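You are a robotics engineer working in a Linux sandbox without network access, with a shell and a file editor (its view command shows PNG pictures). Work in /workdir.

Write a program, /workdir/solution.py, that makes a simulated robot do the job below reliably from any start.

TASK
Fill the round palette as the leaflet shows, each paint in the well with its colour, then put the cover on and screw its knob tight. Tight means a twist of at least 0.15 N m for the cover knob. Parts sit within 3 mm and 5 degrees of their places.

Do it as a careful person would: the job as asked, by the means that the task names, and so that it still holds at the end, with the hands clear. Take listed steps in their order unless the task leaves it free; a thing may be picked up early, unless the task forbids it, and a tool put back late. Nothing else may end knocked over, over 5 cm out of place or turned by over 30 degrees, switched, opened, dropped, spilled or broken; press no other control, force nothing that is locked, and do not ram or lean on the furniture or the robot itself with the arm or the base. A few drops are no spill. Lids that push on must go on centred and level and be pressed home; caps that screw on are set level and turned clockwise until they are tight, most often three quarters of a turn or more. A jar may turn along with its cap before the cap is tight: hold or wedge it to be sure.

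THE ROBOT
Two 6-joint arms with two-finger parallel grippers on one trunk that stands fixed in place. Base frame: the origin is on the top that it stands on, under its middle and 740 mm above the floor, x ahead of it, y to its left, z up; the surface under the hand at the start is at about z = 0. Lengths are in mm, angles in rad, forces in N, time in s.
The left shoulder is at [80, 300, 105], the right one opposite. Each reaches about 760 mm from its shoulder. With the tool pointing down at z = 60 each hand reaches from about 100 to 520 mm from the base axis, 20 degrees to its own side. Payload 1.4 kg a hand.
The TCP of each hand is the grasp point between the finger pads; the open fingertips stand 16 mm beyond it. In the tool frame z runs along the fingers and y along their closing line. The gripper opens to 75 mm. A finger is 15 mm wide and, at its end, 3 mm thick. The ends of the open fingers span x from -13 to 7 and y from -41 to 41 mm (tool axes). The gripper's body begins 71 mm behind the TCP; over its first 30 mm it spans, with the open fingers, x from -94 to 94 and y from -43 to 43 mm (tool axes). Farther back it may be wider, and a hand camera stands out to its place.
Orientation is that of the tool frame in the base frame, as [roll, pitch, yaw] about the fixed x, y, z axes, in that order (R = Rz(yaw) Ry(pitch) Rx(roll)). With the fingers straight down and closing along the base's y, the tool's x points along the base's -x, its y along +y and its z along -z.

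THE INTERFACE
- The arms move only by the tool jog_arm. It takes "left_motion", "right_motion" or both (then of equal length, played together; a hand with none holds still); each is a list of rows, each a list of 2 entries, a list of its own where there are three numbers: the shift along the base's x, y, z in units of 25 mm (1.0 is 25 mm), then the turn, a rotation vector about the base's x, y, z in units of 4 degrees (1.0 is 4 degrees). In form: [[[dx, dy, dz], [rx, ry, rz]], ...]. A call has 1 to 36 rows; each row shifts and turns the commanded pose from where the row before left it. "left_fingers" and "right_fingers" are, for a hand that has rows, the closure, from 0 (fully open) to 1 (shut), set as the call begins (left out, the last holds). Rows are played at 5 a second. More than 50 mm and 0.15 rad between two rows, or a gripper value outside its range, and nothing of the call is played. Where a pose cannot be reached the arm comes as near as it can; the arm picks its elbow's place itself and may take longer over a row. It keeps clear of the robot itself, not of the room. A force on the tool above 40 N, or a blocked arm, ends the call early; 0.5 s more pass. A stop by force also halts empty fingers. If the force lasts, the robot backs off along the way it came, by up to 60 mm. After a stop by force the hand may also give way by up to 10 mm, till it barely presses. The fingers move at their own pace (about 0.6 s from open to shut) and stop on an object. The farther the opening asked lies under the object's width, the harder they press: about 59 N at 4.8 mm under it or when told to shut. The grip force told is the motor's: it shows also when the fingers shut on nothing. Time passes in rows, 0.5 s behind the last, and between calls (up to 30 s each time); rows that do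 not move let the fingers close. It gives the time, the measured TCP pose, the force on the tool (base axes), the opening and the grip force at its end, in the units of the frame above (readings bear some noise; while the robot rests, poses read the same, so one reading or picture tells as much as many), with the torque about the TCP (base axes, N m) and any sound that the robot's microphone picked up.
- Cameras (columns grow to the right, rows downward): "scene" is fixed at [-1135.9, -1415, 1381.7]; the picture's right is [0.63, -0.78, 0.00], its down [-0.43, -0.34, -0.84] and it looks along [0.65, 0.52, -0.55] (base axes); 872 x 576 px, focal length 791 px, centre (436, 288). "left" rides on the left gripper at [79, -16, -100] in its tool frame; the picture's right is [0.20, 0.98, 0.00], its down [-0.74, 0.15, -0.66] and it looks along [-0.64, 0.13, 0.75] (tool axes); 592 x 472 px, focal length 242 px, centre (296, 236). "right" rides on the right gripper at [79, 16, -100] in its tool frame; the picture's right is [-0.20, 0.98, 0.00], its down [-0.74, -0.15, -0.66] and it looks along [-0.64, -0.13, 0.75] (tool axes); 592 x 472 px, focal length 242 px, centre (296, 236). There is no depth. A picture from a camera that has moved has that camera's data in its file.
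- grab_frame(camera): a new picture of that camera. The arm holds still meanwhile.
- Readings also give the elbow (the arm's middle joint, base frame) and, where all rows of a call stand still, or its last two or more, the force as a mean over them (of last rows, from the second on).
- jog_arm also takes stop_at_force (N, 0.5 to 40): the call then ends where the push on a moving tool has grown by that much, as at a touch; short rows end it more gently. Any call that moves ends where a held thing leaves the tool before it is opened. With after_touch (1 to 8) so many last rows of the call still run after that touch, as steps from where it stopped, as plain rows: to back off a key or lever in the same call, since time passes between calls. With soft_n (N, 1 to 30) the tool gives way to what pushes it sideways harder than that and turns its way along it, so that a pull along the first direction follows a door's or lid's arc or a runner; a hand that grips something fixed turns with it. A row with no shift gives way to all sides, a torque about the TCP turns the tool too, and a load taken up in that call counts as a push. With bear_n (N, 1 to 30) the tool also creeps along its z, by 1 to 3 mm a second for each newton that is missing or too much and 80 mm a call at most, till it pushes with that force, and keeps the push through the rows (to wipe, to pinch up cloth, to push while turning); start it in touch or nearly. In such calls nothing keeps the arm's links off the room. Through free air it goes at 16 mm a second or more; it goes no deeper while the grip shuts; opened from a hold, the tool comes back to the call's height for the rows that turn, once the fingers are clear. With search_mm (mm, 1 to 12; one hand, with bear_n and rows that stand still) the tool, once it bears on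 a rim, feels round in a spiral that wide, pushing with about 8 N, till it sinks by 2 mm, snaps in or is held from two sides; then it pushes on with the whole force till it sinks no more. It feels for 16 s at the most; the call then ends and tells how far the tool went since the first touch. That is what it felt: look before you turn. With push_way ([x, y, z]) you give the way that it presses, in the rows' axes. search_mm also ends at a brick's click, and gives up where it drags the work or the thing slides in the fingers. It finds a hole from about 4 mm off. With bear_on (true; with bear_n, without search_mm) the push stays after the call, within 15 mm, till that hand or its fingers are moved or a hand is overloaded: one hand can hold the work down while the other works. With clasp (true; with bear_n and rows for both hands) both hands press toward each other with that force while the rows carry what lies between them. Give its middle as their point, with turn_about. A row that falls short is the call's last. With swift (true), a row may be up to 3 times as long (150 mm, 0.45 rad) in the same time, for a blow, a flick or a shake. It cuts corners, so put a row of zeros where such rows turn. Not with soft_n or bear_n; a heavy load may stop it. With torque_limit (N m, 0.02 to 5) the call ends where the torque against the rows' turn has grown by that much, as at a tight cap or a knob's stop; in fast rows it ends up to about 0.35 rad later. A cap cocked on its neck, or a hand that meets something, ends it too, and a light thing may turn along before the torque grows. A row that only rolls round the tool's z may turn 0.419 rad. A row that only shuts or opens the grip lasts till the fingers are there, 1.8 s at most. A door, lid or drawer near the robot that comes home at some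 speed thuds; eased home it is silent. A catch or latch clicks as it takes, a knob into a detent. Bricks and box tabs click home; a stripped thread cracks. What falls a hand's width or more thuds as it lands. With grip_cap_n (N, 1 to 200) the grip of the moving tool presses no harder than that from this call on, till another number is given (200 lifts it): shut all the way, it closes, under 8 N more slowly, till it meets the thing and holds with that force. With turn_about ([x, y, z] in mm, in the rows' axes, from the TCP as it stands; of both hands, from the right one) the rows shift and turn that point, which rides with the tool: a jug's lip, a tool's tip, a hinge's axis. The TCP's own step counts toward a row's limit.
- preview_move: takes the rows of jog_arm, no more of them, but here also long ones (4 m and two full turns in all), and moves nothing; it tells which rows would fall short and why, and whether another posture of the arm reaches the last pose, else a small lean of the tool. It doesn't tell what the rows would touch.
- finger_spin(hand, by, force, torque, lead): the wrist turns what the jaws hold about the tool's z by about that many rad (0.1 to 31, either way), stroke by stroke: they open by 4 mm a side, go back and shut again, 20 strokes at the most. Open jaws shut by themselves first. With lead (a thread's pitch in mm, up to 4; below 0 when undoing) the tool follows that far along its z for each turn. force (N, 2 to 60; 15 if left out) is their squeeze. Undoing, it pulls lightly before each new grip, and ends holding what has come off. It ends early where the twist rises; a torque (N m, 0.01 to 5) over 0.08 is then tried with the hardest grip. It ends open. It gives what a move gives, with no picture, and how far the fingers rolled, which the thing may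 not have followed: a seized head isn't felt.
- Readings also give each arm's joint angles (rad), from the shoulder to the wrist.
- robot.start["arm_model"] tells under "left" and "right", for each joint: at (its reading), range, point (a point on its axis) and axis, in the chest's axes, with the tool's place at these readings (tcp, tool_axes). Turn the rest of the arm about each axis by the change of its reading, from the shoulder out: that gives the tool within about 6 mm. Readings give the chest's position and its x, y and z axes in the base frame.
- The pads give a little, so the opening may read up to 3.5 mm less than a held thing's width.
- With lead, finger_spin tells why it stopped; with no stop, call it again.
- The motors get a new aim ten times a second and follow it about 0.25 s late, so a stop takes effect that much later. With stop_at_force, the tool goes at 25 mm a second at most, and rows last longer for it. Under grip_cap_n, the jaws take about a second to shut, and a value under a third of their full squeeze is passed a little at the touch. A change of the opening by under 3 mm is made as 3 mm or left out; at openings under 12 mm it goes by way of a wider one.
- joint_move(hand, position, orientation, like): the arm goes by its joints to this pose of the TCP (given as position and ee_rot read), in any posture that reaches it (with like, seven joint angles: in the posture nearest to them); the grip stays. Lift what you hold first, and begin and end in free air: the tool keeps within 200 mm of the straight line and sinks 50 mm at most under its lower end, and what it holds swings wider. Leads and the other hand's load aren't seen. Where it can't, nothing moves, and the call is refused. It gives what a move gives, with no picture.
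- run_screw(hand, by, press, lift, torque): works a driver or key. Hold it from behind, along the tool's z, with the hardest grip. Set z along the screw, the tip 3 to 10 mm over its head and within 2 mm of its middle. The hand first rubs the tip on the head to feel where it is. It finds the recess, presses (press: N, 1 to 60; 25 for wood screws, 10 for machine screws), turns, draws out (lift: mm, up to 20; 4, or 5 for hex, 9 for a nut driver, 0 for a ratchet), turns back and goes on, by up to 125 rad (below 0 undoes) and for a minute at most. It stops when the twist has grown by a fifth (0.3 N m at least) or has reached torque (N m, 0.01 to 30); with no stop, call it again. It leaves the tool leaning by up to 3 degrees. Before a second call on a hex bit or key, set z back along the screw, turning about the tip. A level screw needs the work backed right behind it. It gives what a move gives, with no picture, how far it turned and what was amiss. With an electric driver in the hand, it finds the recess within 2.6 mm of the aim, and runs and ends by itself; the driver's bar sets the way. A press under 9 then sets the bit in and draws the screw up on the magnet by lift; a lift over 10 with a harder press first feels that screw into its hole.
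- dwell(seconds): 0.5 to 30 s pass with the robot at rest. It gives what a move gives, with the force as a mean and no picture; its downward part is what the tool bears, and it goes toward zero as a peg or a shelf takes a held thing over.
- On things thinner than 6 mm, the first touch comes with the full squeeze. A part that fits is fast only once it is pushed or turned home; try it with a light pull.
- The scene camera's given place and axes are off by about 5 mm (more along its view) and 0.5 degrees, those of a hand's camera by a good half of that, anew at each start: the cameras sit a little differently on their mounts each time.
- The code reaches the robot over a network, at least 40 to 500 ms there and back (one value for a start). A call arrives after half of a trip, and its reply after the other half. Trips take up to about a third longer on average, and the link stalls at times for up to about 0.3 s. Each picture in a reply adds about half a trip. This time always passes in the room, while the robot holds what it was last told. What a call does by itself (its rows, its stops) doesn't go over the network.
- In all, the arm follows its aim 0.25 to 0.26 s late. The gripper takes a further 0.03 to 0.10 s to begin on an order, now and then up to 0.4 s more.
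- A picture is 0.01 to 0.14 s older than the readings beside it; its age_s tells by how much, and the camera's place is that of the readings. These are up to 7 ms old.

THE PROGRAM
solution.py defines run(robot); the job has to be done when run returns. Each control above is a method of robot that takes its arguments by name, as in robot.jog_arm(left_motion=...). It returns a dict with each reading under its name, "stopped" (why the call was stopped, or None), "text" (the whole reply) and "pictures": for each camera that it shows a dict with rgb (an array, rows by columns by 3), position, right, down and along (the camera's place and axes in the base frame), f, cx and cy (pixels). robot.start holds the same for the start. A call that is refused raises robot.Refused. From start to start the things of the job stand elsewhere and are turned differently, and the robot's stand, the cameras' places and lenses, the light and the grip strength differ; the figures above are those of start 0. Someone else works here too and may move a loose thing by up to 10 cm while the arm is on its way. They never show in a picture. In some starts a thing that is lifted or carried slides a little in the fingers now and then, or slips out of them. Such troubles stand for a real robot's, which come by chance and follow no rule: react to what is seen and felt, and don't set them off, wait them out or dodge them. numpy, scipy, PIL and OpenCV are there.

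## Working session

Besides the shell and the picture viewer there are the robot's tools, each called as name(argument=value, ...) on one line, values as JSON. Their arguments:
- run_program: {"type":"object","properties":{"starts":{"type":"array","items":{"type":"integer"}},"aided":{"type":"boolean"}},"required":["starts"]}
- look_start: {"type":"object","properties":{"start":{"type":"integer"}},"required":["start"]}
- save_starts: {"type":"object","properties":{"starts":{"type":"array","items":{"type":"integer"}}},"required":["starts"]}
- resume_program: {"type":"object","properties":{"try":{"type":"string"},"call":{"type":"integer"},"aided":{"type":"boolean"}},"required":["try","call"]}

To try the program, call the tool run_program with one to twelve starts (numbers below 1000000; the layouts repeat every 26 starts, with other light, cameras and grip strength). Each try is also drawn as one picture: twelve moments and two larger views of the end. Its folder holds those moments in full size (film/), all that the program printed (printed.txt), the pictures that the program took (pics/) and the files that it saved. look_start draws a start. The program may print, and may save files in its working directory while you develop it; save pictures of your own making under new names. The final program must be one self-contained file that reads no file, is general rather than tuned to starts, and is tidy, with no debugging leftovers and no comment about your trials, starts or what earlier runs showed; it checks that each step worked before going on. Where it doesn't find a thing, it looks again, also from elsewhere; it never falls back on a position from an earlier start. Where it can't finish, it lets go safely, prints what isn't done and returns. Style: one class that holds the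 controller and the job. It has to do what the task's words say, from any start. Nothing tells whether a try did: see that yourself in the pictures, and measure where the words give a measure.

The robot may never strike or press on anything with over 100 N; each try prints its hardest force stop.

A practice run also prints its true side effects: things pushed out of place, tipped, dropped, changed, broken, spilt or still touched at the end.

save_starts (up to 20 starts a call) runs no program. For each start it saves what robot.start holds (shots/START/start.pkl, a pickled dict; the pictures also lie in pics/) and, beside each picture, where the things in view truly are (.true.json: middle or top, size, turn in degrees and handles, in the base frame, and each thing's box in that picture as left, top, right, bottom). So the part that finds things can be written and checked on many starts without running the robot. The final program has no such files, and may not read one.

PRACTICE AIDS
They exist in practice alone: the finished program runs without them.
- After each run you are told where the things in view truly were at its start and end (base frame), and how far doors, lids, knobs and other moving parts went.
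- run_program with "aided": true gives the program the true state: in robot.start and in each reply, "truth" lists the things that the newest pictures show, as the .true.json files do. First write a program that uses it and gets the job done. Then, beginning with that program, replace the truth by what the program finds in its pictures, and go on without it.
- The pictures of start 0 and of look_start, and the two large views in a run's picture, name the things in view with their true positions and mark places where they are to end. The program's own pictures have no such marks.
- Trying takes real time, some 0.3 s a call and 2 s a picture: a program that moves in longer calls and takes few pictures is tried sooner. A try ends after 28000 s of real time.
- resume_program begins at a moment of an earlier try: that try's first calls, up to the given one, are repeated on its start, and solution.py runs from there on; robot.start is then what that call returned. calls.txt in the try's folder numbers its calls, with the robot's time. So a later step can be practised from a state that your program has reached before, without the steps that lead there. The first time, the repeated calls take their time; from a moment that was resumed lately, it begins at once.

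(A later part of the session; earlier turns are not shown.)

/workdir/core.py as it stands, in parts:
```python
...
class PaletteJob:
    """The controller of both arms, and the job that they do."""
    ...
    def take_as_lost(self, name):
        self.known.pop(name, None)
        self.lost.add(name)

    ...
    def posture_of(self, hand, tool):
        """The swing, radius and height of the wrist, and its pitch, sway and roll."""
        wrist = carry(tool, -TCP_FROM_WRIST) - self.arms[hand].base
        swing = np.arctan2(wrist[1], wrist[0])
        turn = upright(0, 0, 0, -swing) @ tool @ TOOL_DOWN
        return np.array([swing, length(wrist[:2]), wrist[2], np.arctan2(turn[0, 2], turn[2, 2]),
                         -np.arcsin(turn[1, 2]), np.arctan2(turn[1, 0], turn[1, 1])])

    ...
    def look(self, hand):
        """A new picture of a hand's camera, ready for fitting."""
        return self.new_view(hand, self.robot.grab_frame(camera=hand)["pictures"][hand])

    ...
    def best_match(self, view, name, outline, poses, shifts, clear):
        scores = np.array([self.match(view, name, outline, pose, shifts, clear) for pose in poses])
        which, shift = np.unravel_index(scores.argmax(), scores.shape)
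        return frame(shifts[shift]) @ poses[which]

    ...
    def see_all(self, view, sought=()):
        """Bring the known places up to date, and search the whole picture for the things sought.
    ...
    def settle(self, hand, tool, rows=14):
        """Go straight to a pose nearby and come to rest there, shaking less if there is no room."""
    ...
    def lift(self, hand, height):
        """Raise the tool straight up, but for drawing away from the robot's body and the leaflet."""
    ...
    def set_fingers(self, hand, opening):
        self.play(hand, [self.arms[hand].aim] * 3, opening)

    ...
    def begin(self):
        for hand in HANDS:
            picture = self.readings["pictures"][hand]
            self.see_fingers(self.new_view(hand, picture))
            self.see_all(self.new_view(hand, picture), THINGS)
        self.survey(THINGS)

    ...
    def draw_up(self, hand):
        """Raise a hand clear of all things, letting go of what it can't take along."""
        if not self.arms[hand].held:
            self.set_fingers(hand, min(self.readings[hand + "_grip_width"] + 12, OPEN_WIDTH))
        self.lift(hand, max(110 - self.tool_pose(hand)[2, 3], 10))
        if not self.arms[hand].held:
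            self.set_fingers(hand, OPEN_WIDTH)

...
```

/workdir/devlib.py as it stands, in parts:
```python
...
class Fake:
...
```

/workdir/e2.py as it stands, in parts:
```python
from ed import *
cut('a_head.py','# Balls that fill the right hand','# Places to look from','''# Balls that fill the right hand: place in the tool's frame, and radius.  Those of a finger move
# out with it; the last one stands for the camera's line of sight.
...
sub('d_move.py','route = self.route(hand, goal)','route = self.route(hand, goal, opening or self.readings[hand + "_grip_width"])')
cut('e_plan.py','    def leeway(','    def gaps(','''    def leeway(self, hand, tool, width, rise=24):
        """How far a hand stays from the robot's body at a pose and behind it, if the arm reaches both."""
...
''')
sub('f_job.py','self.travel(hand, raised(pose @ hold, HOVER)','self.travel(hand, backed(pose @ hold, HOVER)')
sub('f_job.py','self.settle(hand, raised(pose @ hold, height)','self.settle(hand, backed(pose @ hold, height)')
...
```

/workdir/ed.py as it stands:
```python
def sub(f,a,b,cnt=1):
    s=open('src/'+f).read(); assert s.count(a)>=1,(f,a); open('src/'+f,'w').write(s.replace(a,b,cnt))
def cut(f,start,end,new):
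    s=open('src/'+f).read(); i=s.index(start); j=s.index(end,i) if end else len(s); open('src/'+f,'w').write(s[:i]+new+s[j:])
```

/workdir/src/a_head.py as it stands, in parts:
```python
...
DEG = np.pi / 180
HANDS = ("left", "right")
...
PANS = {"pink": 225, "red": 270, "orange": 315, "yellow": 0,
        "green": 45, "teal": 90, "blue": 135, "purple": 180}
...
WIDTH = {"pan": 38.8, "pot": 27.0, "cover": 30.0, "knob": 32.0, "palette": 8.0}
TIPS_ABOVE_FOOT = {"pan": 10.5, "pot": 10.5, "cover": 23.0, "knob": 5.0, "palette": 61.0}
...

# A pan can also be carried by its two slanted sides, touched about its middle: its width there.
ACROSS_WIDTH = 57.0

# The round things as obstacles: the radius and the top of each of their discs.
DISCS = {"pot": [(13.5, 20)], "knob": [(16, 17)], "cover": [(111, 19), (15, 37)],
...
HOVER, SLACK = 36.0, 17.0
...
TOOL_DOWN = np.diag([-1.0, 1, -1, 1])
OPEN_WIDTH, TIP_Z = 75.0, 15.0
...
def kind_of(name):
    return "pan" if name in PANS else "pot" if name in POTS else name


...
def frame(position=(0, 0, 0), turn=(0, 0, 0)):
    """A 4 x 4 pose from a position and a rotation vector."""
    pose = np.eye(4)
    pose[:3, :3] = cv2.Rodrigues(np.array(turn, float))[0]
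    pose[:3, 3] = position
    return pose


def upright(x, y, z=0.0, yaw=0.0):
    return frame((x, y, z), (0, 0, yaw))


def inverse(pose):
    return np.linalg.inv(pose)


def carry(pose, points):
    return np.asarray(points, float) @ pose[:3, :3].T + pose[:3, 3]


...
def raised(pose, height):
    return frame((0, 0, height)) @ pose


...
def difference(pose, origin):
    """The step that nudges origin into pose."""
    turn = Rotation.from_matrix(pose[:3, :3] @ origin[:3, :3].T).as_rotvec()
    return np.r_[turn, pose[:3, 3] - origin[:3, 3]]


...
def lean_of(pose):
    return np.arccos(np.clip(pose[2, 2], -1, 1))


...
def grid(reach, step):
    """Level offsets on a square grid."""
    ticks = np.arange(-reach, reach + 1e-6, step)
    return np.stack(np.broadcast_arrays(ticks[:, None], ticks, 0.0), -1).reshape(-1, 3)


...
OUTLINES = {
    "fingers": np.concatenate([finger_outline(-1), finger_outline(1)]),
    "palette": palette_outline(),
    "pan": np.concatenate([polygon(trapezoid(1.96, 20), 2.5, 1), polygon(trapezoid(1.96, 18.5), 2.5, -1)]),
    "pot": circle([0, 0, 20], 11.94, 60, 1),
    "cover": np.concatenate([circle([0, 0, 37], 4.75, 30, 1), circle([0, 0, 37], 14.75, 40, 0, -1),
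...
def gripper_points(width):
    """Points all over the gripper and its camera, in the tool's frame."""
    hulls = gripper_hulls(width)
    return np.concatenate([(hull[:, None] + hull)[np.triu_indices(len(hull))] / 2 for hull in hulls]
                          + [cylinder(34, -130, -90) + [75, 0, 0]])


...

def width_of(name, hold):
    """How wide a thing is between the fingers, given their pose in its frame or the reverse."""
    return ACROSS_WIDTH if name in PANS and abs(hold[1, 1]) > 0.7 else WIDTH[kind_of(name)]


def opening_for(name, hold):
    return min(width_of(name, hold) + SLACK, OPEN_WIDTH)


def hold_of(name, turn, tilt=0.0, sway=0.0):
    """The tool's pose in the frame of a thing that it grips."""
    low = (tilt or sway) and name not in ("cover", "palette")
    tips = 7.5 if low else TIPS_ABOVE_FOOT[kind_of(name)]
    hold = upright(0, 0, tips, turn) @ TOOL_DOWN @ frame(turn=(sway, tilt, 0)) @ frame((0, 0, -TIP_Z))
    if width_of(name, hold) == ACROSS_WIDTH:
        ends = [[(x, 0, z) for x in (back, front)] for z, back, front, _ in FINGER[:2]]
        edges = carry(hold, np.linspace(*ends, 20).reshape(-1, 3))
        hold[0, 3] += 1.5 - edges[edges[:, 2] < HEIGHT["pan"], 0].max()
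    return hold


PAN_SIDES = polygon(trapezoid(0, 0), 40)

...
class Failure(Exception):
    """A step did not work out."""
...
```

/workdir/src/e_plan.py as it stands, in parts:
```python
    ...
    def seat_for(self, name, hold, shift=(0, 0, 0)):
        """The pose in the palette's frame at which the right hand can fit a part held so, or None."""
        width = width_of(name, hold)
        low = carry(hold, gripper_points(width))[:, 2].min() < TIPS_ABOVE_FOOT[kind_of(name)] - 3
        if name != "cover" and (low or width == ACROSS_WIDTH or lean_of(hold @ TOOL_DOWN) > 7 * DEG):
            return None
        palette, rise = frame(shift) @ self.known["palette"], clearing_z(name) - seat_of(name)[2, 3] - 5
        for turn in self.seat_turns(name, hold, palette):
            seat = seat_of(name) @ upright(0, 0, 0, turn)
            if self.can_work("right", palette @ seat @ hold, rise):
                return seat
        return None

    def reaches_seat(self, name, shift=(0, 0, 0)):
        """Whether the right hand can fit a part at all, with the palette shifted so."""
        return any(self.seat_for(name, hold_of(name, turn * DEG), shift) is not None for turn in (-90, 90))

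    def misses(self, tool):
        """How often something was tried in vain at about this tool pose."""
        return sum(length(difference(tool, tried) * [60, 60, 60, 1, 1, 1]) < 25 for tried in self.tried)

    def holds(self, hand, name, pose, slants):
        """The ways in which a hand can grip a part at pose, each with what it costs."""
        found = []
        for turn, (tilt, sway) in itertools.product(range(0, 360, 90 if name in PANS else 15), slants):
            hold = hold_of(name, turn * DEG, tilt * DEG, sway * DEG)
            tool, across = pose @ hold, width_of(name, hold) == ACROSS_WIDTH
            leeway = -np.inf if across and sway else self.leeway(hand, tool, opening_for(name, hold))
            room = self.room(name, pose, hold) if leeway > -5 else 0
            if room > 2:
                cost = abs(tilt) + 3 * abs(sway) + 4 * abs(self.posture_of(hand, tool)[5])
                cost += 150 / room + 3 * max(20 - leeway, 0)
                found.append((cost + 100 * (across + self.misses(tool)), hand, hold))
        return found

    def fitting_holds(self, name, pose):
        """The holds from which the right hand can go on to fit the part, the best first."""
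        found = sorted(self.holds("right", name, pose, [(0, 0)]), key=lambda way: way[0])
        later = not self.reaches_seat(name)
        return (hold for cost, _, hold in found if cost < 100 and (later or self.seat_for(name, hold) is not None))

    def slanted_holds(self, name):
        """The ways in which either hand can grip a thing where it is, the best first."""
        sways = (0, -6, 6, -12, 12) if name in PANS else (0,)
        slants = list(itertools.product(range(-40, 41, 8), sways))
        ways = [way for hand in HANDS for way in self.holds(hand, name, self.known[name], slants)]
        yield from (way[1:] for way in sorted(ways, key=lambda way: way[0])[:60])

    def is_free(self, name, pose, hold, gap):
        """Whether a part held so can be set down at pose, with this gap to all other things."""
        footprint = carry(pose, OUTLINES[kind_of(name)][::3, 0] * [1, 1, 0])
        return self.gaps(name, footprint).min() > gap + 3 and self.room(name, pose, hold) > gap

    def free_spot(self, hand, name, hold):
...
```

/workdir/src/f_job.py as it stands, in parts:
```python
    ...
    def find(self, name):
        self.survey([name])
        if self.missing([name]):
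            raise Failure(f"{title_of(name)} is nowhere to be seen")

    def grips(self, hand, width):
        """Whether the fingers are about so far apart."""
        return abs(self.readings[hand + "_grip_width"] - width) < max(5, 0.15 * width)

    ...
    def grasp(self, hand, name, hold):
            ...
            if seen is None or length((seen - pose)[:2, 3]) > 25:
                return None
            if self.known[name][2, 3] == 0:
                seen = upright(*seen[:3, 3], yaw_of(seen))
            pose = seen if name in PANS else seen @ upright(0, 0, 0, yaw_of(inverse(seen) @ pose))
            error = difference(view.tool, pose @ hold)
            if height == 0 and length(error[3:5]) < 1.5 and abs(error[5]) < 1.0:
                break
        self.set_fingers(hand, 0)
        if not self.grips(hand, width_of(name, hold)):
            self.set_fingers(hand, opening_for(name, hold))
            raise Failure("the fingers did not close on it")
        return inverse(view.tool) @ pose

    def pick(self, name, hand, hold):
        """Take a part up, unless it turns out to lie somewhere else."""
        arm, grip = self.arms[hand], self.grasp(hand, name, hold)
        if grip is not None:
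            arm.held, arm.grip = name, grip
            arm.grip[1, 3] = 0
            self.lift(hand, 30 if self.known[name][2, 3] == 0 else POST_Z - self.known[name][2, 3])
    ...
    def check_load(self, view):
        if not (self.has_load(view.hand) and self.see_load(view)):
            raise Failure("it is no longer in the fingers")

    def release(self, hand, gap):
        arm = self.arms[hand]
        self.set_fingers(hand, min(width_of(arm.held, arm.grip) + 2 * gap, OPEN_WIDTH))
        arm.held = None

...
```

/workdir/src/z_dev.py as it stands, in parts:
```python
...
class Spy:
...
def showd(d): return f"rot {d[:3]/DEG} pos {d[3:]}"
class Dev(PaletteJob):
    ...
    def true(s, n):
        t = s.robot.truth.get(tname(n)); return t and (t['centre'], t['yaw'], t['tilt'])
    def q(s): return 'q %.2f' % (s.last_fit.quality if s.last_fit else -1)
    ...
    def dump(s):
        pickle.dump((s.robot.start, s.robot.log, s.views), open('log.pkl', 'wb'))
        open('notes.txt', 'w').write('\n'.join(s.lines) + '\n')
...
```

```bash
cd /workdir && cat src/g_knob.py src/h_main.py src/z_dev.py src/z_full.py src/z_exp10.py mk.sh build.sh ed.py; cat dev44.py; ls runs
```

```text
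    # ------------------------------------------------------------ screwing the knob

    def at_knob(self, z, yaw):
        """The tool pose that grips the knob on the post, with its foot at z."""
        return upright(*self.known["palette"][:2, 3], z, yaw) @ hold_of("knob", 0)

    def stroke_yaws(self, z):
        """The yaws through which the right hand can turn the knob, in clockwise order."""
        x, y = self.known["palette"][:2, 3] - self.arms["right"].base[:2]
        yaws = np.arctan2(y, x) + np.arange(105, -106, -5) * DEG
        yaws = [yaw for yaw in yaws if self.can_work("right", self.at_knob(z, yaw), 4)]
        if len(yaws) < 6:
            raise Failure("the post is out of reach")
        return yaws

    def twist(self, angle, pace, push=0.0, **options):
        """Turn the hand clockwise about the post, following the thread.  Tells whether it got there."""
        x, y = self.known["palette"][:2, 3]
        tool = upright(-x, -y, -push) @ self.tool_pose("right")
        turns = np.linspace(0, angle, int(angle / pace) + 2)[1:]
        path = [self.aim_at("right", upright(x, y, -PITCH * turn / (2 * np.pi), -turn) @ tool)
                for turn in turns]
        try:
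            self.play("right", path, **options)
        except Failure:
            return False
        return True

    def takes_twist(self, friction):
        """Whether the gripped knob stands a twist without turning on."""
        for angle in (0.06, 0.08, 0.1):
            self.twist(angle, 0.02)
            if self.readings["right_moment"][2] > friction + TWIST:
                return True
        return False

    def knob_z(self, z):
        """Look how high the knob's foot is on the post; it is expected near z."""
        view = self.look("right")
        palette = self.see_palette(view)
        z = None if palette is None else self.see_knob(view, palette, z)
        if z is None:
            self.seated.remove("knob")
            self.take_as_lost("knob")
            raise Failure("it is not on the post")
        return z

    def go_back(self, z, yaws):
        """Let go of the knob, and turn the hand back round it to the first of these yaws."""
        self.set_fingers("right", WIDTH["knob"] + 14)
        now = yaws[-1] + wrapped(yaw_of(self.tool_pose("right") @ TOOL_DOWN) - yaws[-1] - 2) + 2
        knots = [self.aim_at("right", self.at_knob(z + 1, yaw)) for yaw in np.linspace(now, yaws[0], 16)]
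        self.play("right", self.paced("right", knots, 25))
        self.settle("right", self.at_knob(z, yaws[0]), 6)

    def screw_knob(self):
        """Turn the knob on the post, stroke by stroke, until it is down and tight."""
        down, z, drags, turned = seat_of("knob")[2, 3], POST_Z - SINK["knob"], [], 0.0
        if not self.grips("right", WIDTH["knob"]):
            self.take_turn("right")
            self.travel("right", raised(self.at_knob(z, self.stroke_yaws(z)[0]), HOVER), WIDTH["knob"] + 14)
            z = self.knob_z((z + down) / 2)
        while turned < 70:
            yaws, start, tight = self.stroke_yaws(z), yaw_of(self.tool_pose("right") @ TOOL_DOWN), False
            middle = yaws[len(yaws) // 2]
            angle = max(wrapped(start - middle) + middle - yaws[-1], 0.5)
            if self.grips("right", WIDTH["knob"]):
                if self.twist(angle, 0.125 if z > down + 1.5 else 0.07, 2.0, torque_limit=TWIST):
                    drags.append(self.readings["right_moment"][2])
                else:
                    tight = self.takes_twist(np.clip(np.median(drags or [0.1]), 0, 0.2))
            turned += angle
            self.go_back(z, yaws)
            z = self.knob_z(z)
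            if tight and z < down + 1.2:
                return
            self.set_fingers("right", 0)
        raise Failure("it does not come tight")

    # ------------------------------------------------------------ the job

    def begin(self):
        for hand in HANDS:
            picture = self.readings["pictures"][hand]
            self.see_fingers(self.new_view(hand, picture))
            self.see_all(self.new_view(hand, picture), THINGS)
        self.survey(THINGS)

    def recover(self):
        """After a mishap: get the working hand into free air, and see what has become of its load."""
        hand = self.working
        arm = self.arms[hand]
        self.readings = self.robot.dwell(seconds=1.0)
        if arm.held and not self.has_load(hand):
            self.take_as_lost(arm.held)
            arm.held = None
        self.draw_up(hand)
        self.see_all(self.look(hand), self.lost)

    def draw_up(self, hand):
        """Raise a hand clear of all things, letting go of what it can't take along."""
        if not self.arms[hand].held:
            self.set_fingers(hand, min(self.readings[hand + "_grip_width"] + 12, OPEN_WIDTH))
        self.lift(hand, max(110 - self.tool_pose(hand)[2, 3], 10))
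        if not self.arms[hand].held:
            self.set_fingers(hand, OPEN_WIDTH)

    def do(self, name):
        """Fit one part, beginning again after each mishap."""
        for attempt in range(5):
            try:
                if attempt:
                    self.recover()
                self.fit_part(name)
                if name == "knob":
                    self.screw_knob()
                return
            except (Failure, self.robot.Refused) as failure:
                reason = failure
                print(f"{title_of(name)}: {reason}")
        raise Failure(reason)

    def leave(self):
        """Put down what is still held, and draw both hands back."""
        for hand in HANDS:
            try:
                if self.arms[hand].held:
                    self.set_down(hand)
                self.draw_up(hand)
                self.travel(hand, self.lookout(hand, *REST))
            except (Failure, self.robot.Refused) as failure:
                print(f"the {hand} hand can't draw back: {failure}")

    def run(self):
        undone = list(PARTS)
        try:
            self.begin()
            while undone:
                self.do(undone[0])
                undone.pop(0)
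        except (Failure, self.robot.Refused) as failure:
            print(f"Not done: {', '.join(map(title_of, undone))} ({failure}).")
        else:
            print("The palette is filled, its cover is on and the knob is tight.")
        self.leave()


import pickle, time
np.set_printoptions(suppress=True, linewidth=170, precision=2)
def tname(n): return {'palette':'round palette','cover':'palette cover','knob':'cover knob'}.get(n) or f"{n} paint {kind_of(n)}"
class Spy:
    def __init__(s, robot):
        s.robot, s.start, s.Refused, s.n, s.truth, s.log = robot, robot.start, robot.Refused, 0, {}, []
    def __getattr__(s, name):
        def call(**kw):
            s.n += 1; r = getattr(s.robot, name)(**kw)
            for t in r.get('truth') or []: s.truth[t['name']] = t
            s.log.append((s.n, name, kw, {k: v for k, v in r.items() if k != 'pictures'}))
            return r
        return call
def show(p): return 'None' if p is None else f"{p[:3,3]} yaw {yaw_of(p)/DEG:.1f} lean {lean_of(p)/DEG:.1f}"
def showd(d): return f"rot {d[:3]/DEG} pos {d[3:]}"
class Dev(PaletteJob):
    views = []; lines = []; last_error = None; last_fit = None; events = []
    def note(s, *a): s.lines.append(' '.join([f"[{s.robot.n} t={s.readings['time']:.0f}]"] + [str(x) for x in a]))
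    def event(s, *a): s.note('!!', *a); s.events.append(s.lines[-1])
    def true(s, n):
        t = s.robot.truth.get(tname(n)); return t and (t['centre'], t['yaw'], t['tilt'])
    def q(s): return 'q %.2f' % (s.last_fit.quality if s.last_fit else -1)
    def see_load(s, view):
        before = s.arms[view.hand].grip; s.slid = False; ok = super().see_load(view); a = s.arms[view.hand]
        (s.event if s.slid or not ok else s.note)('load', a.held, ok, showd(difference(a.grip, before)), s.q(), 'w', view.width, 'SLID' if s.slid else '', s.true(a.held))
        return ok
    def plan_fetch(s, due):
        t = time.time(); name, *r = super().plan_fetch(due)
        (s.note if name == due else s.event)('plan', name, r[0], show(r[1] @ TOOL_DOWN), 'at', show(s.known[name]), '%.1fs' % (time.time() - t), 'lw %.0f room %.0f' % (s.leeway(r[0], s.known[name] @ r[1], opening_for(name, r[1])), s.room(name, s.known[name], r[1]))); return name, *r
    def settle(s, hand, tool, rows=14):
        try: super().settle(hand, tool, rows)
        finally: s.note('settle', showd(difference(s.tool_pose(hand), tool)))
    def shake_down(s, seat, z, width):
        super().shake_down(seat, z, width); s.note('shaken to %.1f z %.1f' % (z, s.load_z()), s.readings['right_contact_force'])
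    def gauge_depth(s, z):
        g = s.arms['right'].grip; super().gauge_depth(z); s.event('gauge', s.arms['right'].held, showd(difference(s.arms['right'].grip, g)), s.true(s.arms['right'].held))
    def is_seated(s, view, name, palette):
        ok = super().is_seated(view, name, palette); (s.note if ok else s.event)('seated', name, ok, s.q(), s.last_error, s.true(name)); return ok
    def see_stray(s, view, name, trusted):
        p = super().see_stray(view, name, trusted); s.event('stray', name, show(p), s.q(), s.true(name)); return p
    def hindrance(s, hand, tool, w):
        h = super().hindrance(hand, tool, w)
        if h: s.note('hindrance', hand, h, 'lw %.0f' % s.leeway(hand, tool, w), s.posture_of(hand, tool) * [57.3, 1, 1, 57.3, 57.3, 57.3])
        return h
    def plan_slide(s):
        r = super().plan_slide(); s.event('slide', r[0], r[2], show(s.known['palette'])); return r
    def see_knob(s, view, palette, z):
        z = super().see_knob(view, palette, z); s.note('knob z', z, s.q(), s.true('knob'), s.true('palette')); return z
    def twist(s, angle, pace, push=0.0, **o):
        ok = super().twist(angle, pace, push, **o); s.note('twist %.2f' % angle, ok, s.readings['right_moment'], s.readings['right_contact_force'], s.readings['right_gripper_force']); return ok
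    def takes_twist(s, friction):
        ok = super().takes_twist(friction); s.event('takes twist', ok, 'friction', friction, 'read', s.readings['right_moment'][2]); return ok
    def play(s, hand, path, opening=None, **o):
        try: super().play(hand, path, opening, **o)
        except Failure as e:
            if 'torque_limit' not in o: s.event('play', hand, str(e)[:150], s.readings[hand + '_position'], s.readings[hand + '_grip_width'])
            raise
    def survey(s, wanted):
        if s.missing(wanted): s.note('survey', s.missing(wanted))
        super().survey(wanted)
    def recover(s):
        name = s.due() or 'knob'; s.event('recover', name, s.true(name)); super().recover(); s.event('recovered', show(s.known.get(name)), s.true(name))
    def do(s, name):
        if s.CP: s.checkpoint(name)
        return super().do(name)
    CP = True
    def look(s, hand):
        v = super().look(hand)
        s.views.append(dict(n=s.robot.n, hand=hand, readings={k: x for k, x in s.readings.items() if k != 'pictures'}, state=s.state.copy(), cov=s.covariance.astype(np.float32), known=dict(s.known), seated=list(s.seated), lost=set(s.lost), leaflet=s.leaflet, held=s.arms[hand].held, grip=s.arms[hand].grip))
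        return v
    def dump(s):
        pickle.dump((s.robot.start, s.robot.log, s.views), open('log.pkl', 'wb'))
        open('notes.txt', 'w').write('\n'.join(s.lines) + '\n')
    def checkpoint(s, tag):
        pickle.dump({k: v for k, v in s.__dict__.items() if k not in ('robot', 'views', 'last_fit')}, open(f'cp_{tag}.pkl', 'wb'))
        s.note('checkpoint', tag)
def resumed(robot, path):
    J = Dev.__new__(Dev); J.__dict__.update(pickle.load(open(path, 'rb'))); J.robot = Spy(robot); J.robot.start = None
    return J
def run(robot):
    J = Dev(Spy(robot))
    try:
        J.run()
    finally:
        J.dump()
def run(robot):
    J = Dev(Spy(robot))
    try:
        J.begin()
        for name, want, cap in [('orange', 32, 200), ('green', 40, 200), ('pink', 0, 200), ('teal', 0, 200), ('orange', 40, 15), ('green', 32, 15), ('pink', 16, 15), ('yellow', 0, 15)]:
            J.find(name); pose = J.known[name]
            ways = [w for h in HANDS for w in J.holds(h, name, pose, [(want, 0), (-want, 0)]) if width_of(name, w[2]) == ACROSS_WIDTH]
            if not ways: print(name, 'no way'); continue
            _, hand, hold = min(ways, key=lambda w: w[0] + J.posture_of(w[1], pose @ w[2])[3] * 30)
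            J.take_turn(hand); J.play(hand, [J.arms[hand].aim], grip_cap_n=cap)
            t0 = J.true(name); n0 = J.robot.n
            try:
                J.pick(name, hand, hold); arm = J.arms[hand]
                print(n0, name, hand, want, cap, 'hold', hold[:3, 3], hold[:3, 2], t0, '->', J.true(name), 'w', J.readings[hand + '_grip_width'], J.readings[hand + '_gripper_force'], showd(difference(inverse(arm.grip), hold)), J.q())
                J.readings = robot.dwell(seconds=5); J.check_load(J.look(hand)); print('    after 5 s', J.true(name), J.readings[hand + '_grip_width'])
                J.settle(hand, raised(pose @ inverse(arm.grip), 0.5), 6); J.release(hand, 8); J.lift(hand, 40); J.see_all(J.look(hand)); print('    down', J.true(name))
            except Failure as e:
                print(n0, name, hand, want, cap, 'hold', hold[:3, 3], hold[:3, 2], 'FAIL', e, J.readings[hand + '_grip_width']); J.arms[hand].held = None; J.draw_up(hand); J.known.pop(name, None); J.see_all(J.look(hand), [name]); print('    ', t0, '->', J.true(name))
    finally:
        J.dump()
#!/bin/bash
cd /workdir; ./build.sh; cat core.py src/z_dev.py src/z_$1.py > solution.py; python3 -c "import solution"
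#!/bin/bash
cd /workdir; cat src/[a-y]_*.py > core.py
def sub(f,a,b,cnt=1):
    s=open('src/'+f).read(); assert s.count(a)>=1,(f,a); open('src/'+f,'w').write(s.replace(a,b,cnt))
def cut(f,start,end,new):
    s=open('src/'+f).read(); i=s.index(start); j=s.index(end,i) if end else len(s); open('src/'+f,'w').write(s[:i]+new+s[j:])
# jumps of things in the truth of logged runs
import sys,glob,pickle,numpy as np
for d in sorted(sum([glob.glob(f'runs/{a}*') for a in sys.argv[1:]],[])):
    try: st,log,views=pickle.load(open(d+'/log.pkl','rb'))
    except Exception as e: continue
    last={}; out=[]; held={v['n']:v['held'] for v in views}; touched=set()
    for n,name,kw,r in log:
        if held.get(n): touched.add(held[n])
        for t in r.get('truth') or []:
            c=np.array(t['centre']); k=t['name']
            if k in last and np.linalg.norm((c-last[k][1])[:2])>15 and not any(x in k for x in touched): out.append(f"{k.replace(" paint","")} {last[k][0]}-{n} {last[k][1][:2]}->{c[:2]} yaw {last[k][2]}->{t['yaw']}")
            last[k]=(n,c,t['yaw'])
    print(d,out)
003_start0
004_start0
005_start1
005_start13
005_start20
005_start4
006_start13
006_start4
007_start0
008_start0
009_start0
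010_start0
011_start0
012_start0
013_start0
014_start1
014_start13
014_start4
014_start8
015_start13
015_start4
015_start5
015_start8
016_start0
017_start31
017_start34
017_start37
017_start39
017_start40
017_start41
017_start43
017_start49
018_start28
018_start29
018_start31
018_start32
018_start33
018_start34
018_start35
018_start36
018_start39
018_start40
018_start43
018_start49
019_start31
019_start34
019_start39
019_start40
019_start49
020_start0
021_start0
```

```bash
cd /workdir && python3 dev44.py 017 018 019 2>&1 | cut -c1-330; grep -E '!!|plan|survey|hindrance' runs/019_start31/notes.txt | cut -c1-200 | tail -30; cat dev47.py
```

```text
runs/017_start31 []
runs/017_start34 []
runs/017_start37 ['yellow pan 79-80 [207.  35.]->[271. -20.] yaw 8.0->5.0']
runs/017_start39 []
runs/017_start40 ['brown pot 49-50 [ 227. -528.]->[ 247. -582.] yaw -64.0->-63.0']
runs/017_start41 ['pink pan 80-81 [408. 182.]->[379. 190.] yaw -1.0->0.0', 'pink pan 81-82 [379. 190.]->[352. 198.] yaw 0.0->1.0', 'pink pan 82-83 [352. 198.]->[325. 205.] yaw 1.0->0.0']
runs/017_start43 []
runs/017_start49 []
runs/018_start28 []
runs/018_start29 ['red pan 121-122 [346.  19.]->[370.   0.] yaw 2.0->4.0']
runs/018_start31 []
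runs/018_start32 []
runs/018_start33 ['black pot 19-20 [ 162. -325.]->[ 179. -305.] yaw -79.0->-79.0', 'black pot 20-21 [ 179. -305.]->[ 203. -278.] yaw -79.0->-78.0', 'black pot 21-22 [ 203. -278.]->[ 222. -255.] yaw -78.0->-78.0']
runs/018_start34 ['palette cover 24-25 [ 256. -314.]->[ 271. -403.] yaw -89.0->-89.0']
runs/018_start35 ['pink pan 73-74 [344. 176.]->[375. 166.] yaw -31.0->-29.0', 'pink pan 74-75 [375. 166.]->[393. 160.] yaw -29.0->-29.0']
runs/018_start36 ['round palette 1-2 [ 341. -213.]->[ 250. -215.] yaw -93.0->-79.0']
runs/018_start39 ['orange pan 139-140 [546.  79.]->[571.  88.] yaw -27.0->-27.0', 'orange pan 140-141 [571.  88.]->[595.  98.] yaw -27.0->-28.0']
runs/018_start40 ['orange pan 134-135 [519.  89.]->[546.  80.] yaw -24.0->-21.0', 'orange pan 135-136 [546.  80.]->[605.  60.] yaw -21.0->-20.0']
runs/018_start43 ['brown pot 136-137 [ 200. -437.]->[ 221. -485.] yaw -95.0->-95.0', 'brown pot 137-138 [ 221. -485.]->[ 227. -499.] yaw -95.0->-96.0']
runs/018_start49 []
runs/019_start31 ['round palette 1-2 [ 260. -113.]->[ 216. -165.] yaw -87.0->-89.0', 'blue pan 591-592 [ 90. -15.]->[ 87. -38.] yaw -18.0->-53.0', 'blue pan 592-593 [ 87. -38.]->[ 76. -73.] yaw -53.0->-53.0']
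runs/019_start34 []
runs/019_start39 ['round palette 1-2 [ 341. -200.]->[ 421. -181.] yaw -95.0->-94.0']
runs/019_start40 []
runs/019_start49 ['blue pan 68-69 [ 187. -142.]->[239. -98.] yaw -37.0->-39.0']
[941 t=739] hindrance right inf [ 79.63 374.19  63.69  15.2    7.91  -6.33]
[942 t=739] hindrance right inf [ 82.36 377.03  64.65  15.77   2.77  -9.72]
[943 t=739] hindrance right inf [ 77.29 324.16  79.84  -1.07  11.95  -5.15]
[944 t=739] hindrance right inf [ 77.06 348.76  72.01   7.08  12.6   -4.02]
[945 t=739] hindrance right inf [ 76.91 372.05  60.83  15.24  13.11  -2.9 ]
[946 t=739] hindrance right inf [ 79.32 395.73  49.3   23.26   8.67  -5.28]
[947 t=739] hindrance right inf [ 76.83 393.58  46.51  23.41  13.5   -1.77]
[949 t=742] hindrance left inf [-87.17 332.07  88.16  -7.5   -2.81 -20.41]
[951 t=743] hindrance right inf [ 85.95 357.84  74.93   9.21  -3.92 -14.01]
[953 t=744] hindrance left inf [-84.13 339.35  87.16  -4.96  -8.69 -23.25]
[955 t=745] hindrance right inf [ 87.02 333.94  82.81   1.53  -5.8  -14.84]
[957 t=746] hindrance left inf [-85.46 307.85  88.9  -14.86  -6.   -21.52]
[958 t=746] hindrance left inf [-81.27 347.53  84.17  -1.85 -14.31 -26.26]
[959 t=746] hindrance left inf [-82.22 315.79  87.9  -12.03 -12.22 -24.25]
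[960 t=746] hindrance left inf [-83.48 284.09  86.02 -22.09  -9.63 -22.4 ]
[961 t=746] hindrance left inf [-79.19 324.74  84.91  -8.6  -18.13 -27.19]
[962 t=746] hindrance left inf [-80.04 292.7   85.02 -18.97 -16.18 -25.  ]
[964 t=747] hindrance right inf [ 85.04 380.53  63.69  16.94  -2.28 -13.13]
[966 t=748] hindrance left inf [-76.86 302.44  82.04 -15.22 -22.37 -27.87]
[967 t=748] hindrance left inf [-77.58 270.62  78.58 -25.8  -20.59 -25.42]
[968 t=748] hindrance left inf [-81.21 261.31  79.57 -29.21 -13.7  -22.97]
[969 t=748] hindrance left inf [-74.28 281.13  75.64 -21.74 -27.04 -28.19]
[970 t=748] hindrance left inf [-74.86 250.01  68.7  -32.59 -25.42 -25.36]
[971 t=748] hindrance left inf [-78.64 240.02  69.67 -36.25 -18.23 -23.11]
[972 t=748] hindrance left inf [-71.48 261.24  65.81 -28.27 -32.13 -27.99]
[974 t=750] hindrance right inf [ 88.77 362.5   72.01  11.18  -9.17 -17.42]
[975 t=750] hindrance right inf [ 87.64 384.62  60.83  18.71  -7.19 -16.58]
[977 t=750] plan blue right [-17.58   0.    20.22] yaw 0.0 lean 32.0 at [ 81.95 -14.1    0.  ] yaw -17.8 lean 0.0 17.1s lw -3 room 5
[979 t=754] survey ['blue']
[988 t=772] !! slide right [10. 10.  0.] [ 211.93 -162.24    0.  ] yaw 35.5 lean 0.0
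from devlib import *
J=PaletteJob(Fake(pickle.load(open('shots/0/start.pkl','rb'))))
slants=list(itertools.product(range(-40,41,8),(0,-6,6,-12,12)))
for yaw in range(0,181,15):
    out=[]
    for r in range(520,680,10):
        pose=upright(60+r,300,0,yaw*DEG)
        W=J.holds('left','red',pose,slants)
        out.append('n' if any(width_of('red',h)<50 for c,_,h in W) else 'a' if W else '.')
    print(yaw,''.join(out))
```

```bash
cd /workdir && for f in runs/01[789]*/notes.txt; do python3 - "$f" <<'E'
import sys,re
L=open(sys.argv[1]).read().split('\n')
for i,l in enumerate(L):
    m=re.search(r'plan (pink|red|orange|yellow|green|teal|blue|purple) (\w+) \[\s*(\S+)\s+(\S+)',l)
    if m and abs(float(m[3]))>0.5:
        nx=[x for x in L[i+1:i+14] if ' load ' in x][:1]
        print(sys.argv[1][5:16],l[:150]); print('      ',nx and nx[0][:200])
E
done
```

```text
017_start37 [147 t=307] plan yellow left [-3.12 -0.   22.17] yaw -90.0 lean 12.0 at [274.39 -21.36   0.  ] yaw 4.5 lean 0.0 0.2s lw 176 room 2
       [157 t=327] !! load yellow True rot [-3.98 -0.02 -0.29] pos [ 0.37 -1.51 -0.11] q 0.90 w 39.7 SLID ([269.0, -19.0, 30.0], 4.0, 2)
017_start40 [148 t=260] plan orange left [-1.57 -0.   22.42] yaw -90.0 lean 6.0 at [517.17  84.18   0.  ] yaw -24.5 lean 0.0 0.1s lw 380 room 14
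       [158 t=276] load orange True rot [-0.03 -0.02  0.12] pos [-0.13 -1.73  0.02] q 1.00 w 38.6  ([511.0, 92.0, 38.0], -24.0, 0)
018_start33 [192 t=341] plan green right [-1.57 -0.   22.42] yaw -90.0 lean 6.0 at [498.69 -11.38   0.  ] yaw 24.4 lean 0.0 0.1s lw 157 room 14
       [205 t=365] load green True rot [-0.06 -0.29  0.01] pos [-0.5  -1.41 -0.06] q 0.97 w 38.5  ([505.0, -17.0, 47.0], 23.0, 1)
018_start39 [138 t=261] plan orange left [-3.12  0.   22.17] yaw 90.0 lean 12.0 at [547.65  73.37   0.  ] yaw -27.2 lean 0.0 0.1s lw 223 room 11
       []
018_start40 [132 t=238] plan orange left [-1.57 -0.   22.42] yaw -90.0 lean 6.0 at [517.39  85.22   0.  ] yaw -24.7 lean 0.0 0.1s lw 223 room 14
       []
019_start31 [408 t=511] plan blue right [ 1.55  4.13 21.84] yaw 90.0 lean 17.1 at [ 82.25 -14.49   0.  ] yaw -17.7 lean 0.0 2.1s lw 21 room 13
       []
019_start31 [496 t=555] plan blue left [ 3.03  6.06 20.88] yaw -90.0 lean 26.8 at [ 82.7  -14.02   0.  ] yaw -17.7 lean 0.0 17.6s lw 15 room 9
       []
019_start31 [581 t=596] plan blue left [-17.58   0.    20.22] yaw 0.0 lean 32.0 at [ 83.02 -14.24   0.  ] yaw -17.6 lean 0.0 16.1s lw -10 room 5
       []
019_start31 [977 t=750] plan blue right [-17.58   0.    20.22] yaw 0.0 lean 32.0 at [ 81.95 -14.1    0.  ] yaw -17.8 lean 0.0 17.1s lw -3 room 5
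       []
019_start34 [368 t=421] plan yellow left [-17.58   0.    20.22] yaw 0.0 lean 32.0 at [138.03 217.7    0.  ] yaw 13.7 lean 0.0 4.3s lw 14 room 4
       []
019_start34 [397 t=435] plan yellow left [ 3.03 -6.06 20.88] yaw -90.0 lean 26.8 at [138.61 217.34   0.  ] yaw 13.7 lean 0.0 8.5s lw 15 room 9
       []
019_start34 [430 t=457] plan yellow left [-18.4   0.   21.2] yaw 0.0 lean 24.0 at [138.19 217.3    0.  ] yaw 13.7 lean 0.0 5.0s lw 10 room 15
       []
019_start39 [135 t=260] plan orange left [-3.12  0.   22.17] yaw 90.0 lean 12.0 at [546.58  74.89   0.  ] yaw -27.1 lean 0.0 0.2s lw 224 room 11
       [149 t=287] !! load orange True rot [2.77 1.41 1.24] pos [ 1.4   1.18 -1.48] q 1.00 w 40.0 SLID ([545.0, 79.0, 39.0], -27.0, 1)
019_start40 [140 t=252] plan orange left [-1.57  0.   22.42] yaw -90.0 lean 6.0 at [517.24  85.24   0.  ] yaw -24.8 lean 0.0 0.2s lw 223 room 14
       [154 t=276] load orange True rot [-0.09 -0.04 -0.58] pos [-0.12 -1.   -0.01] q 0.98 w 38.9  ([509.0, 93.0, 35.0], -24.0, 0)
```

```bash
cd /workdir && cat > e6.py <<'E'
from ed import *
sub('a_head.py','''# A pan can also be carried by its two slanted sides, touched about its middle: its width there.
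ACROSS_WIDTH = 57.0

''','')
cut('a_head.py','def width_of(name, hold):','PAN_SIDES =','''def width_of(name, hold):
    """How far a thing keeps the fingers apart, given their pose in its frame or the reverse."""
    skew = abs(hold[1, 1]) if name in PANS else 0
    return (WIDTH[kind_of(name)] + 25 * skew) / np.sqrt(1 - skew ** 2)


def opening_for(name, hold):
    return min(width_of(name, hold) + SLACK, OPEN_WIDTH)


def hold_of(name, turn, tilt=0.0, sway=0.0):
    """The tool's pose in the frame of a thing that it grips."""
    low = (tilt or sway) and name not in ("cover", "palette")
    tips = 7.5 if low else TIPS_ABOVE_FOOT[kind_of(name)]
    return (upright(0, 0, tips, turn) @ TOOL_DOWN @ frame(turn=(sway, 0, 0)) @ frame(turn=(0, tilt, 0))
            @ frame((0, 0, -TIP_Z)))


''')
sub('e_plan.py','''        width = width_of(name, hold)
        low = carry(hold, gripper_points(width))[:, 2].min() < TIPS_ABOVE_FOOT[kind_of(name)] - 3
        if name != "cover" and (low or width == ACROSS_WIDTH or lean_of(hold @ TOOL_DOWN) > 7 * DEG):
''','''        width = width_of(name, hold)
        low = carry(hold, gripper_points(width))[:, 2].min() < TIPS_ABOVE_FOOT[kind_of(name)] - 3
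        askew = width > WIDTH[kind_of(name)] + 3 or lean_of(hold @ TOOL_DOWN) > 7 * DEG
        if name != "cover" and (low or askew):
''')
cut('e_plan.py','    def holds(self','    def is_free','''    def holds(self, hand, name, pose, slants):
        """The ways in which a hand can grip a part at pose, each with what it costs.

        A slant is the hand's tilt, its sway and its skew to the part's faces, in degrees."""
        found = []
        for turn, (tilt, sway, skew) in itertools.product((90, 270) if name in PANS else range(0, 360, 15), slants):
            hold = hold_of(name, (turn + skew) * DEG, tilt * DEG, sway * DEG)
            tool = pose @ hold
            leeway = self.leeway(hand, tool, opening_for(name, hold))
            room = self.room(name, pose, hold) if leeway > -5 else 0
            if room > 2:
                cost = abs(tilt) + 3 * (abs(sway) + abs(skew)) + 4 * abs(self.posture_of(hand, tool)[5])
                cost += 150 / room + 3 * max(20 - leeway, 0)
                found.append((cost + 100 * self.misses(tool), hand, hold))
        return found

    def fitting_holds(self, name, pose):
        """The holds from which the right hand can go on to fit the part, the best first."""
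        found = sorted(self.holds("right", name, pose, [(0, 0, 0)]), key=lambda way: way[0])
        later = not self.reaches_seat(name)
        return (hold for cost, _, hold in found if cost < 100 and (later or self.seat_for(name, hold) is not None))

    def slanted_holds(self, name):
        """The ways in which either hand can grip a thing where it is, the best first."""
        sideways = [(0, 0)]
        if name in PANS:
            sideways += [way for side in (-1, 1) for way in side * np.array([(6, 0), (12, 0), (0, 15), (0, 30)])]
        slants = [(tilt, *way) for tilt in range(-40, 41, 8) for way in sideways]
        ways = [way for hand in HANDS for way in self.holds(hand, name, self.known[name], slants)]
        yield from (way[1:] for way in sorted(ways, key=lambda way: way[0])[:60])

''')
sub('f_job.py','''        self.set_fingers(hand, 0)
        if not self.grips(hand, width_of(name, hold)):
            self.set_fingers(hand, opening_for(name, hold))
            raise Failure("the fingers did not close on it")
        return inverse(view.tool) @ pose
''','''        self.set_fingers(hand, 0)
        if width_of(name, hold) > WIDTH[kind_of(name)] + 3:
            view, skew = self.look(hand), np.arctan(hold[1, 1] / hold[0, 1])
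            poses = [pose @ upright(0, 0, 0, turn) for turn in np.linspace(0, skew, 11)]
            pose = self.best_match(view, name, OUTLINES["pan"], poses, grid(12, 1), view.clear)
        grip = inverse(view.tool) @ pose
        if not self.grips(hand, width_of(name, grip)):
            self.set_fingers(hand, opening_for(name, hold))
            self.take_as_lost(name)
            raise Failure("the fingers did not close on it")
        return grip
''')
E
PYTHONPATH=. python3 e6.py
cat > src/z_exp10.py <<'E'
def run(robot):
    J = Dev(Spy(robot))
    try:
        J.begin()
        for name, want, skew in [('orange', 32, 30), ('green', 40, 30), ('pink', 0, 30), ('teal', 16, 15), ('orange', 40, 15), ('green', 32, 30), ('pink', 16, 15), ('yellow', 24, 30)]:
            for _ in range(3):
                J.find(name); pose = J.known[name]
                ways = [w for h in HANDS for w in J.holds(h, name, pose, [(t, 0, k) for t in (want, -want) for k in (skew, -skew)])]
                if not ways: print(name, 'no way'); break
                _, hand, hold = min(ways, key=lambda w: w[0] + J.posture_of(w[1], pose @ w[2])[3] * 30)
                t0 = J.true(name); n0 = J.robot.n
                try:
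                    J.pick(name, hand, hold); arm = J.arms[hand]
                    if not arm.held: continue
                    print(n0, name, hand, want, skew, t0, '->', J.true(name), 'w', J.readings[hand + '_grip_width'], 'expected %.1f' % width_of(name, arm.grip), showd(difference(inverse(arm.grip), hold)), J.q())
                    J.readings = robot.dwell(seconds=5); J.check_load(J.look(hand)); print('    after 5 s', J.true(name), J.readings[hand + '_grip_width'])
                    J.settle(hand, raised(pose @ inverse(arm.grip), 0.5), 6); J.release(hand, 8); J.lift(hand, 40); J.see_all(J.look(hand)); print('    down', J.true(name))
                except Failure as e:
                    print(n0, name, hand, want, skew, 'FAIL', e, J.readings[hand + '_grip_width']); J.arms[hand].held = None; J.draw_up(hand); J.known.pop(name, None); J.see_all(J.look(hand), [name]); print('    ', t0, '->', J.true(name))
                break
    finally:
        J.dump()
E
./mk.sh exp10
cat > dev47.py <<'E'
from devlib import *
import time
J=PaletteJob(Fake(pickle.load(open('shots/0/start.pkl','rb'))))
for yaw in range(0,181,15):
    out=[]
    for r in range(520,680,10):
        J.known={'red':upright(60+r,300,0,yaw*DEG)}
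        t=time.time(); W=list(J.slanted_holds('red')); t=time.time()-t
        out.append('.' if not W else 'n' if abs(W[0][1][1,1])<0.1 else '1' if abs(W[0][1][1,1])<0.3 else '3')
    print(yaw,''.join(out),'%.1f'%t)
E
python3 dev47.py
```

```text
0 nnnnn3333....... 0.0
15 nnnnnnn11....... 0.0
30 nnnnnnnnnnnnn... 0.0
45 nnnnnnnnnnn1n... 0.0
60 nnnnnnnnnnnnnn.. 0.0
75 nnnnnnnnnnnnnn.. 0.0
90 nnnnnnnnnnnnn... 0.0
105 nnnnnnnnnnnnnn.. 0.0
120 nnnnnnnnnnnnnn.. 0.0
135 nnnnnnnnnnn1n... 0.0
150 nnnnnnnnnnnnn... 0.0
165 nnnnnnn11....... 0.0
180 nnnnn3333....... 0.0
```

run_program(starts=[0], aided=true)

```text
start 0: the program ran to its end; ended at 272 s after 169 calls; force stops 0; side effects: none; picture: runs/022_start0/film.png
truly, at the start (base frame, mm): round palette middle [337.0, -202.0, 35.0], turned -99.0 degrees; blue paint pan middle [170.0, -81.0, 10.0], turned -1.0 degrees; red paint pan middle [376.0, -13.0, 10.0], turned -1.0 degrees; green paint pan middle [473.0, -15.0, 10.0], turned 12.0 degrees; yellow paint pan middle [216.0, 21.0, 10.0], turned 1.0 degrees; purple paint pan middle [289.0, -14.0, 10.0], turned -13.0 degrees; orange paint pan middle [470.0, 85.0, 10.0], turned -5.0 degrees; teal paint pan middle [245.0, 189.0, 10.0], turned -12.0 degrees; pink paint pan middle [353.0, 81.0, 10.0], turned -27.0 degrees; grey paint pot middle [210.0, -369.0, 10.0], turned -91.0 degrees; black paint pot middle [210.0, -429.0, 10.0], turned -61.0 degrees; brown paint pot middle [223.0, -505.0, 10.0], turned -103.0 degrees; palette cover middle [408.0, -466.0, 18.0], turned -92.0 degrees; cover knob middle [462.0, 195.0, 9.0], turned -96.0 degrees; palette leaflet middle [644.0, -154.0, 133.0], turned -92.0 degrees; saucer middle [57.0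, -535.0, 14.0], turned -90.0 degrees
truly, at the end (base frame, mm): round palette middle [337.0, -202.0, 35.0], turned -99.0 degrees; blue paint pan middle [170.0, -81.0, 10.0], turned -1.0 degrees; red paint pan middle [376.0, -13.0, 10.0], turned -1.0 degrees; green paint pan middle [470.0, -12.0, 10.0], turned 36.0 degrees; yellow paint pan middle [216.0, 22.0, 10.0], turned 2.0 degrees; purple paint pan middle [289.0, -14.0, 10.0], turned -13.0 degrees; orange paint pan middle [455.0, 84.0, 10.0], turned -34.0 degrees; teal paint pan middle [245.0, 189.0, 10.0], turned -12.0 degrees; pink paint pan middle [354.0, 79.0, 10.0], turned -27.0 degrees; grey paint pot middle [210.0, -369.0, 10.0], turned -91.0 degrees; black paint pot middle [210.0, -429.0, 10.0], turned -61.0 degrees; brown paint pot middle [223.0, -505.0, 10.0], turned -103.0 degrees; palette cover middle [408.0, -466.0, 18.0], turned -92.0 degrees; cover knob middle [462.0, 195.0, 9.0], turned -96.0 degrees
10 orange right 32 30 FAIL the right hand can't rise 38.4
     ([470.0, 85.0, 10.0], -5.0, 0) -> ([465.0, 80.0, 10.0], -34.0, 0)
39 green left 40 30 ([473.0, -15.0, 10.0], 12.0, 0) -> ([472.0, -24.0, 34.0], -8.0, 0) w 39.1 expected 43.7 rot [-0.01 -0.72 20.16] pos [-3.27  9.64 -1.26] q 0.59
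    after 5 s ([472.0, -24.0, 35.0], -8.0, 0) 39.1
    down ([475.0, -20.0, 10.0], 11.0, 0)
58 pink left 0 30 ([353.0, 81.0, 10.0], -27.0, 0) -> ([351.0, 94.0, 31.0], 5.0, 1) w 38.1 expected 39.8 rot [ -0.16   0.12 -32.26] pos [ -0.29 -11.93  -0.14] q 1.00
    after 5 s ([351.0, 94.0, 32.0], 5.0, 1) 38.1
    down ([353.0, 81.0, 10.0], -27.0, 0)
79 teal left 16 15 ([245.0, 189.0, 10.0], -12.0, 0) -> ([243.0, 188.0, 36.0], 4.0, 1) w 37.8 expected 39.1 rot [  0.01  -0.23 -15.6 ] pos [ 1.57  1.43 -0.23] q 0.96
    after 5 s ([243.0, 188.0, 37.0], 4.0, 1) 37.8
    down ([245.0, 189.0, 10.0], -12.0, 0)
104 orange left 40 15 ([465.0, 80.0, 10.0], -34.0, 0) -> ([464.0, 80.0, 28.0], -16.0, 1) w 38.4 expected 39.3 rot [  0.12  -0.39 -16.06] pos [ 2.09 -1.79 -0.71] q 0.83
    after 5 s ([464.0, 80.0, 29.0], -16.0, 0) 38.4
    down ([455.0, 84.0, 10.0], -34.0, 0)
119 green left 32 30 FAIL the left hand can't rise 38.1
     ([475.0, -20.0, 10.0], 11.0, 0) -> ([470.0, -12.0, 10.0], 36.0, 0)
132 pink right 16 15 ([353.0, 81.0, 10.0], -27.0, 0) -> ([352.0, 79.0, 34.0], -38.0, 1) w 38.4 expected 40.5 rot [ 0.33 -0.42 11.27] pos [0.53 1.51 0.44] q 0.96
    after 5 s ([352.0, 79.0, 35.0], -38.0, 0) 38.4
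    down ([354.0, 79.0, 10.0], -27.0, 0)
148 yellow right 24 30 ([216.0, 21.0, 10.0], 1.0, 0) -> ([216.0, 19.0, 33.0], -26.0, 1) w 38.4 expected 40.2 rot [ 0.55 -0.59 27.  ] pos [ 2.6  -1.52  0.02] q 0.94
    after 5 s ([216.0, 19.0, 33.0], -26.0, 1) 38.4
    down ([216.0, 22.0, 10.0], 2.0, 0)
```

```bash
cd /workdir && grep -nE '!!' runs/022_start0/notes.txt | cut -c1-220; python3 - <<'E'
import pickle,numpy as np
np.set_printoptions(suppress=True,precision=2,linewidth=200)
st,log,views=pickle.load(open('runs/022_start0/log.pkl','rb'))
for n,name,kw,r in log:
    if name=='jog_arm' and (14<=n<=26 or 120<=n<=130):
        h='right' if 'right_motion' in kw else 'left'
        m=np.array(kw[h+'_motion'])
        print(n,h,len(m),m[:,0].sum(0)*25,r[h+'_position'],r[h+'_contact_force'],r[h+'_grip_width'],r['stopped'],np.array(r[h+'_joint angles']))
E
```

```text
14 right 11 [  0.99   9.27 -14.22] [452.7, 74.7, 46.2] [0.6, 0.7, 0.0] 75.0 None [ 0.73  0.74  0.    1.19  0.63  1.44 -0.16]
16 right 15 [  8.93   9.11 -18.1 ] [462.0, 84.4, 27.1] [-1.8, -3.5, -0.5] 75.0 None [ 0.74  0.81  0.    1.15  0.6   1.45 -0.15]
18 right 14 [-0.23 -0.94  0.47] [462.0, 82.4, 26.9] [-3.1, -2.7, -0.7] 75.0 None [ 0.73  0.8   0.    1.16  0.6   1.45 -0.15]
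20 right 14 [-0.32  0.25  0.64] [461.2, 83.5, 28.3] [-3.6, -2.3, 0.4] 75.0 None [ 0.74  0.8   0.    1.15  0.61  1.45 -0.15]
22 right 3 [0. 0. 0.] [462.0, 83.8, 28.7] [-0.5, -0.3, -0.5] 38.4 None [ 0.74  0.8   0.    1.15  0.6   1.45 -0.15]
24 right 3 [ 0.46 -0.02 30.42] [459.2, 81.4, 45.1] [-1.5, -1.2, -1.7] 38.4 None [ 0.74  0.8   0.    1.08  0.7   1.45 -0.15]
25 right 3 [0. 0. 0.] [459.5, 81.4, 46.5] [0.6, -0.5, -0.8] 50.5 None [ 0.74  0.8   0.    1.08  0.7   1.45 -0.15]
26 right 6 [-3.18 -2.95 59.27] [459.1, 80.7, 126.4] [-5.4, -4.0, -1.8] 50.5 None [ 0.74  0.81  0.    0.75  1.    1.45 -0.15]
120 left 13 [ 19.82 -95.18  -0.77] [457.7, 3.3, 73.9] [1.9, -0.1, 1.9] 74.7 None [ 0.61  0.5   0.    1.48  0.56  1.4  -0.25]
122 left 11 [  2.75 -11.94 -15.88] [459.4, -8.4, 47.4] [-1.1, -0.1, -0.9] 74.7 None [ 0.62  0.56  0.    1.48  0.51  1.4  -0.22]
124 left 15 [  8.28  -9.1  -18.84] [467.6, -18.3, 28.5] [0.5, 1.5, 0.9] 74.7 None [ 0.63  0.63  0.    1.45  0.47  1.41 -0.22]
126 left 3 [0. 0. 0.] [467.6, -18.3, 28.6] [0.8, -1.1, 0.1] 38.1 None [ 0.63  0.63  0.    1.45  0.47  1.41 -0.22]
128 left 3 [-0.24 -0.04 29.72] [464.1, -16.3, 43.0] [-1.7, -1.6, -2.9] 38.1 None [ 0.63  0.63  0.    1.39  0.57  1.41 -0.22]
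129 left 3 [0. 0. 0.] [464.8, -16.4, 46.1] [1.0, -0.7, -1.5] 50.2 None [ 0.63  0.62  0.    1.39  0.57  1.41 -0.22]
130 left 6 [-3.14  2.22 59.92] [463.4, -15.8, 108.9] [-3.4, 2.7, -2.6] 50.2 None [ 0.63  0.61  0.    1.15  0.83  1.41 -0.22]
```

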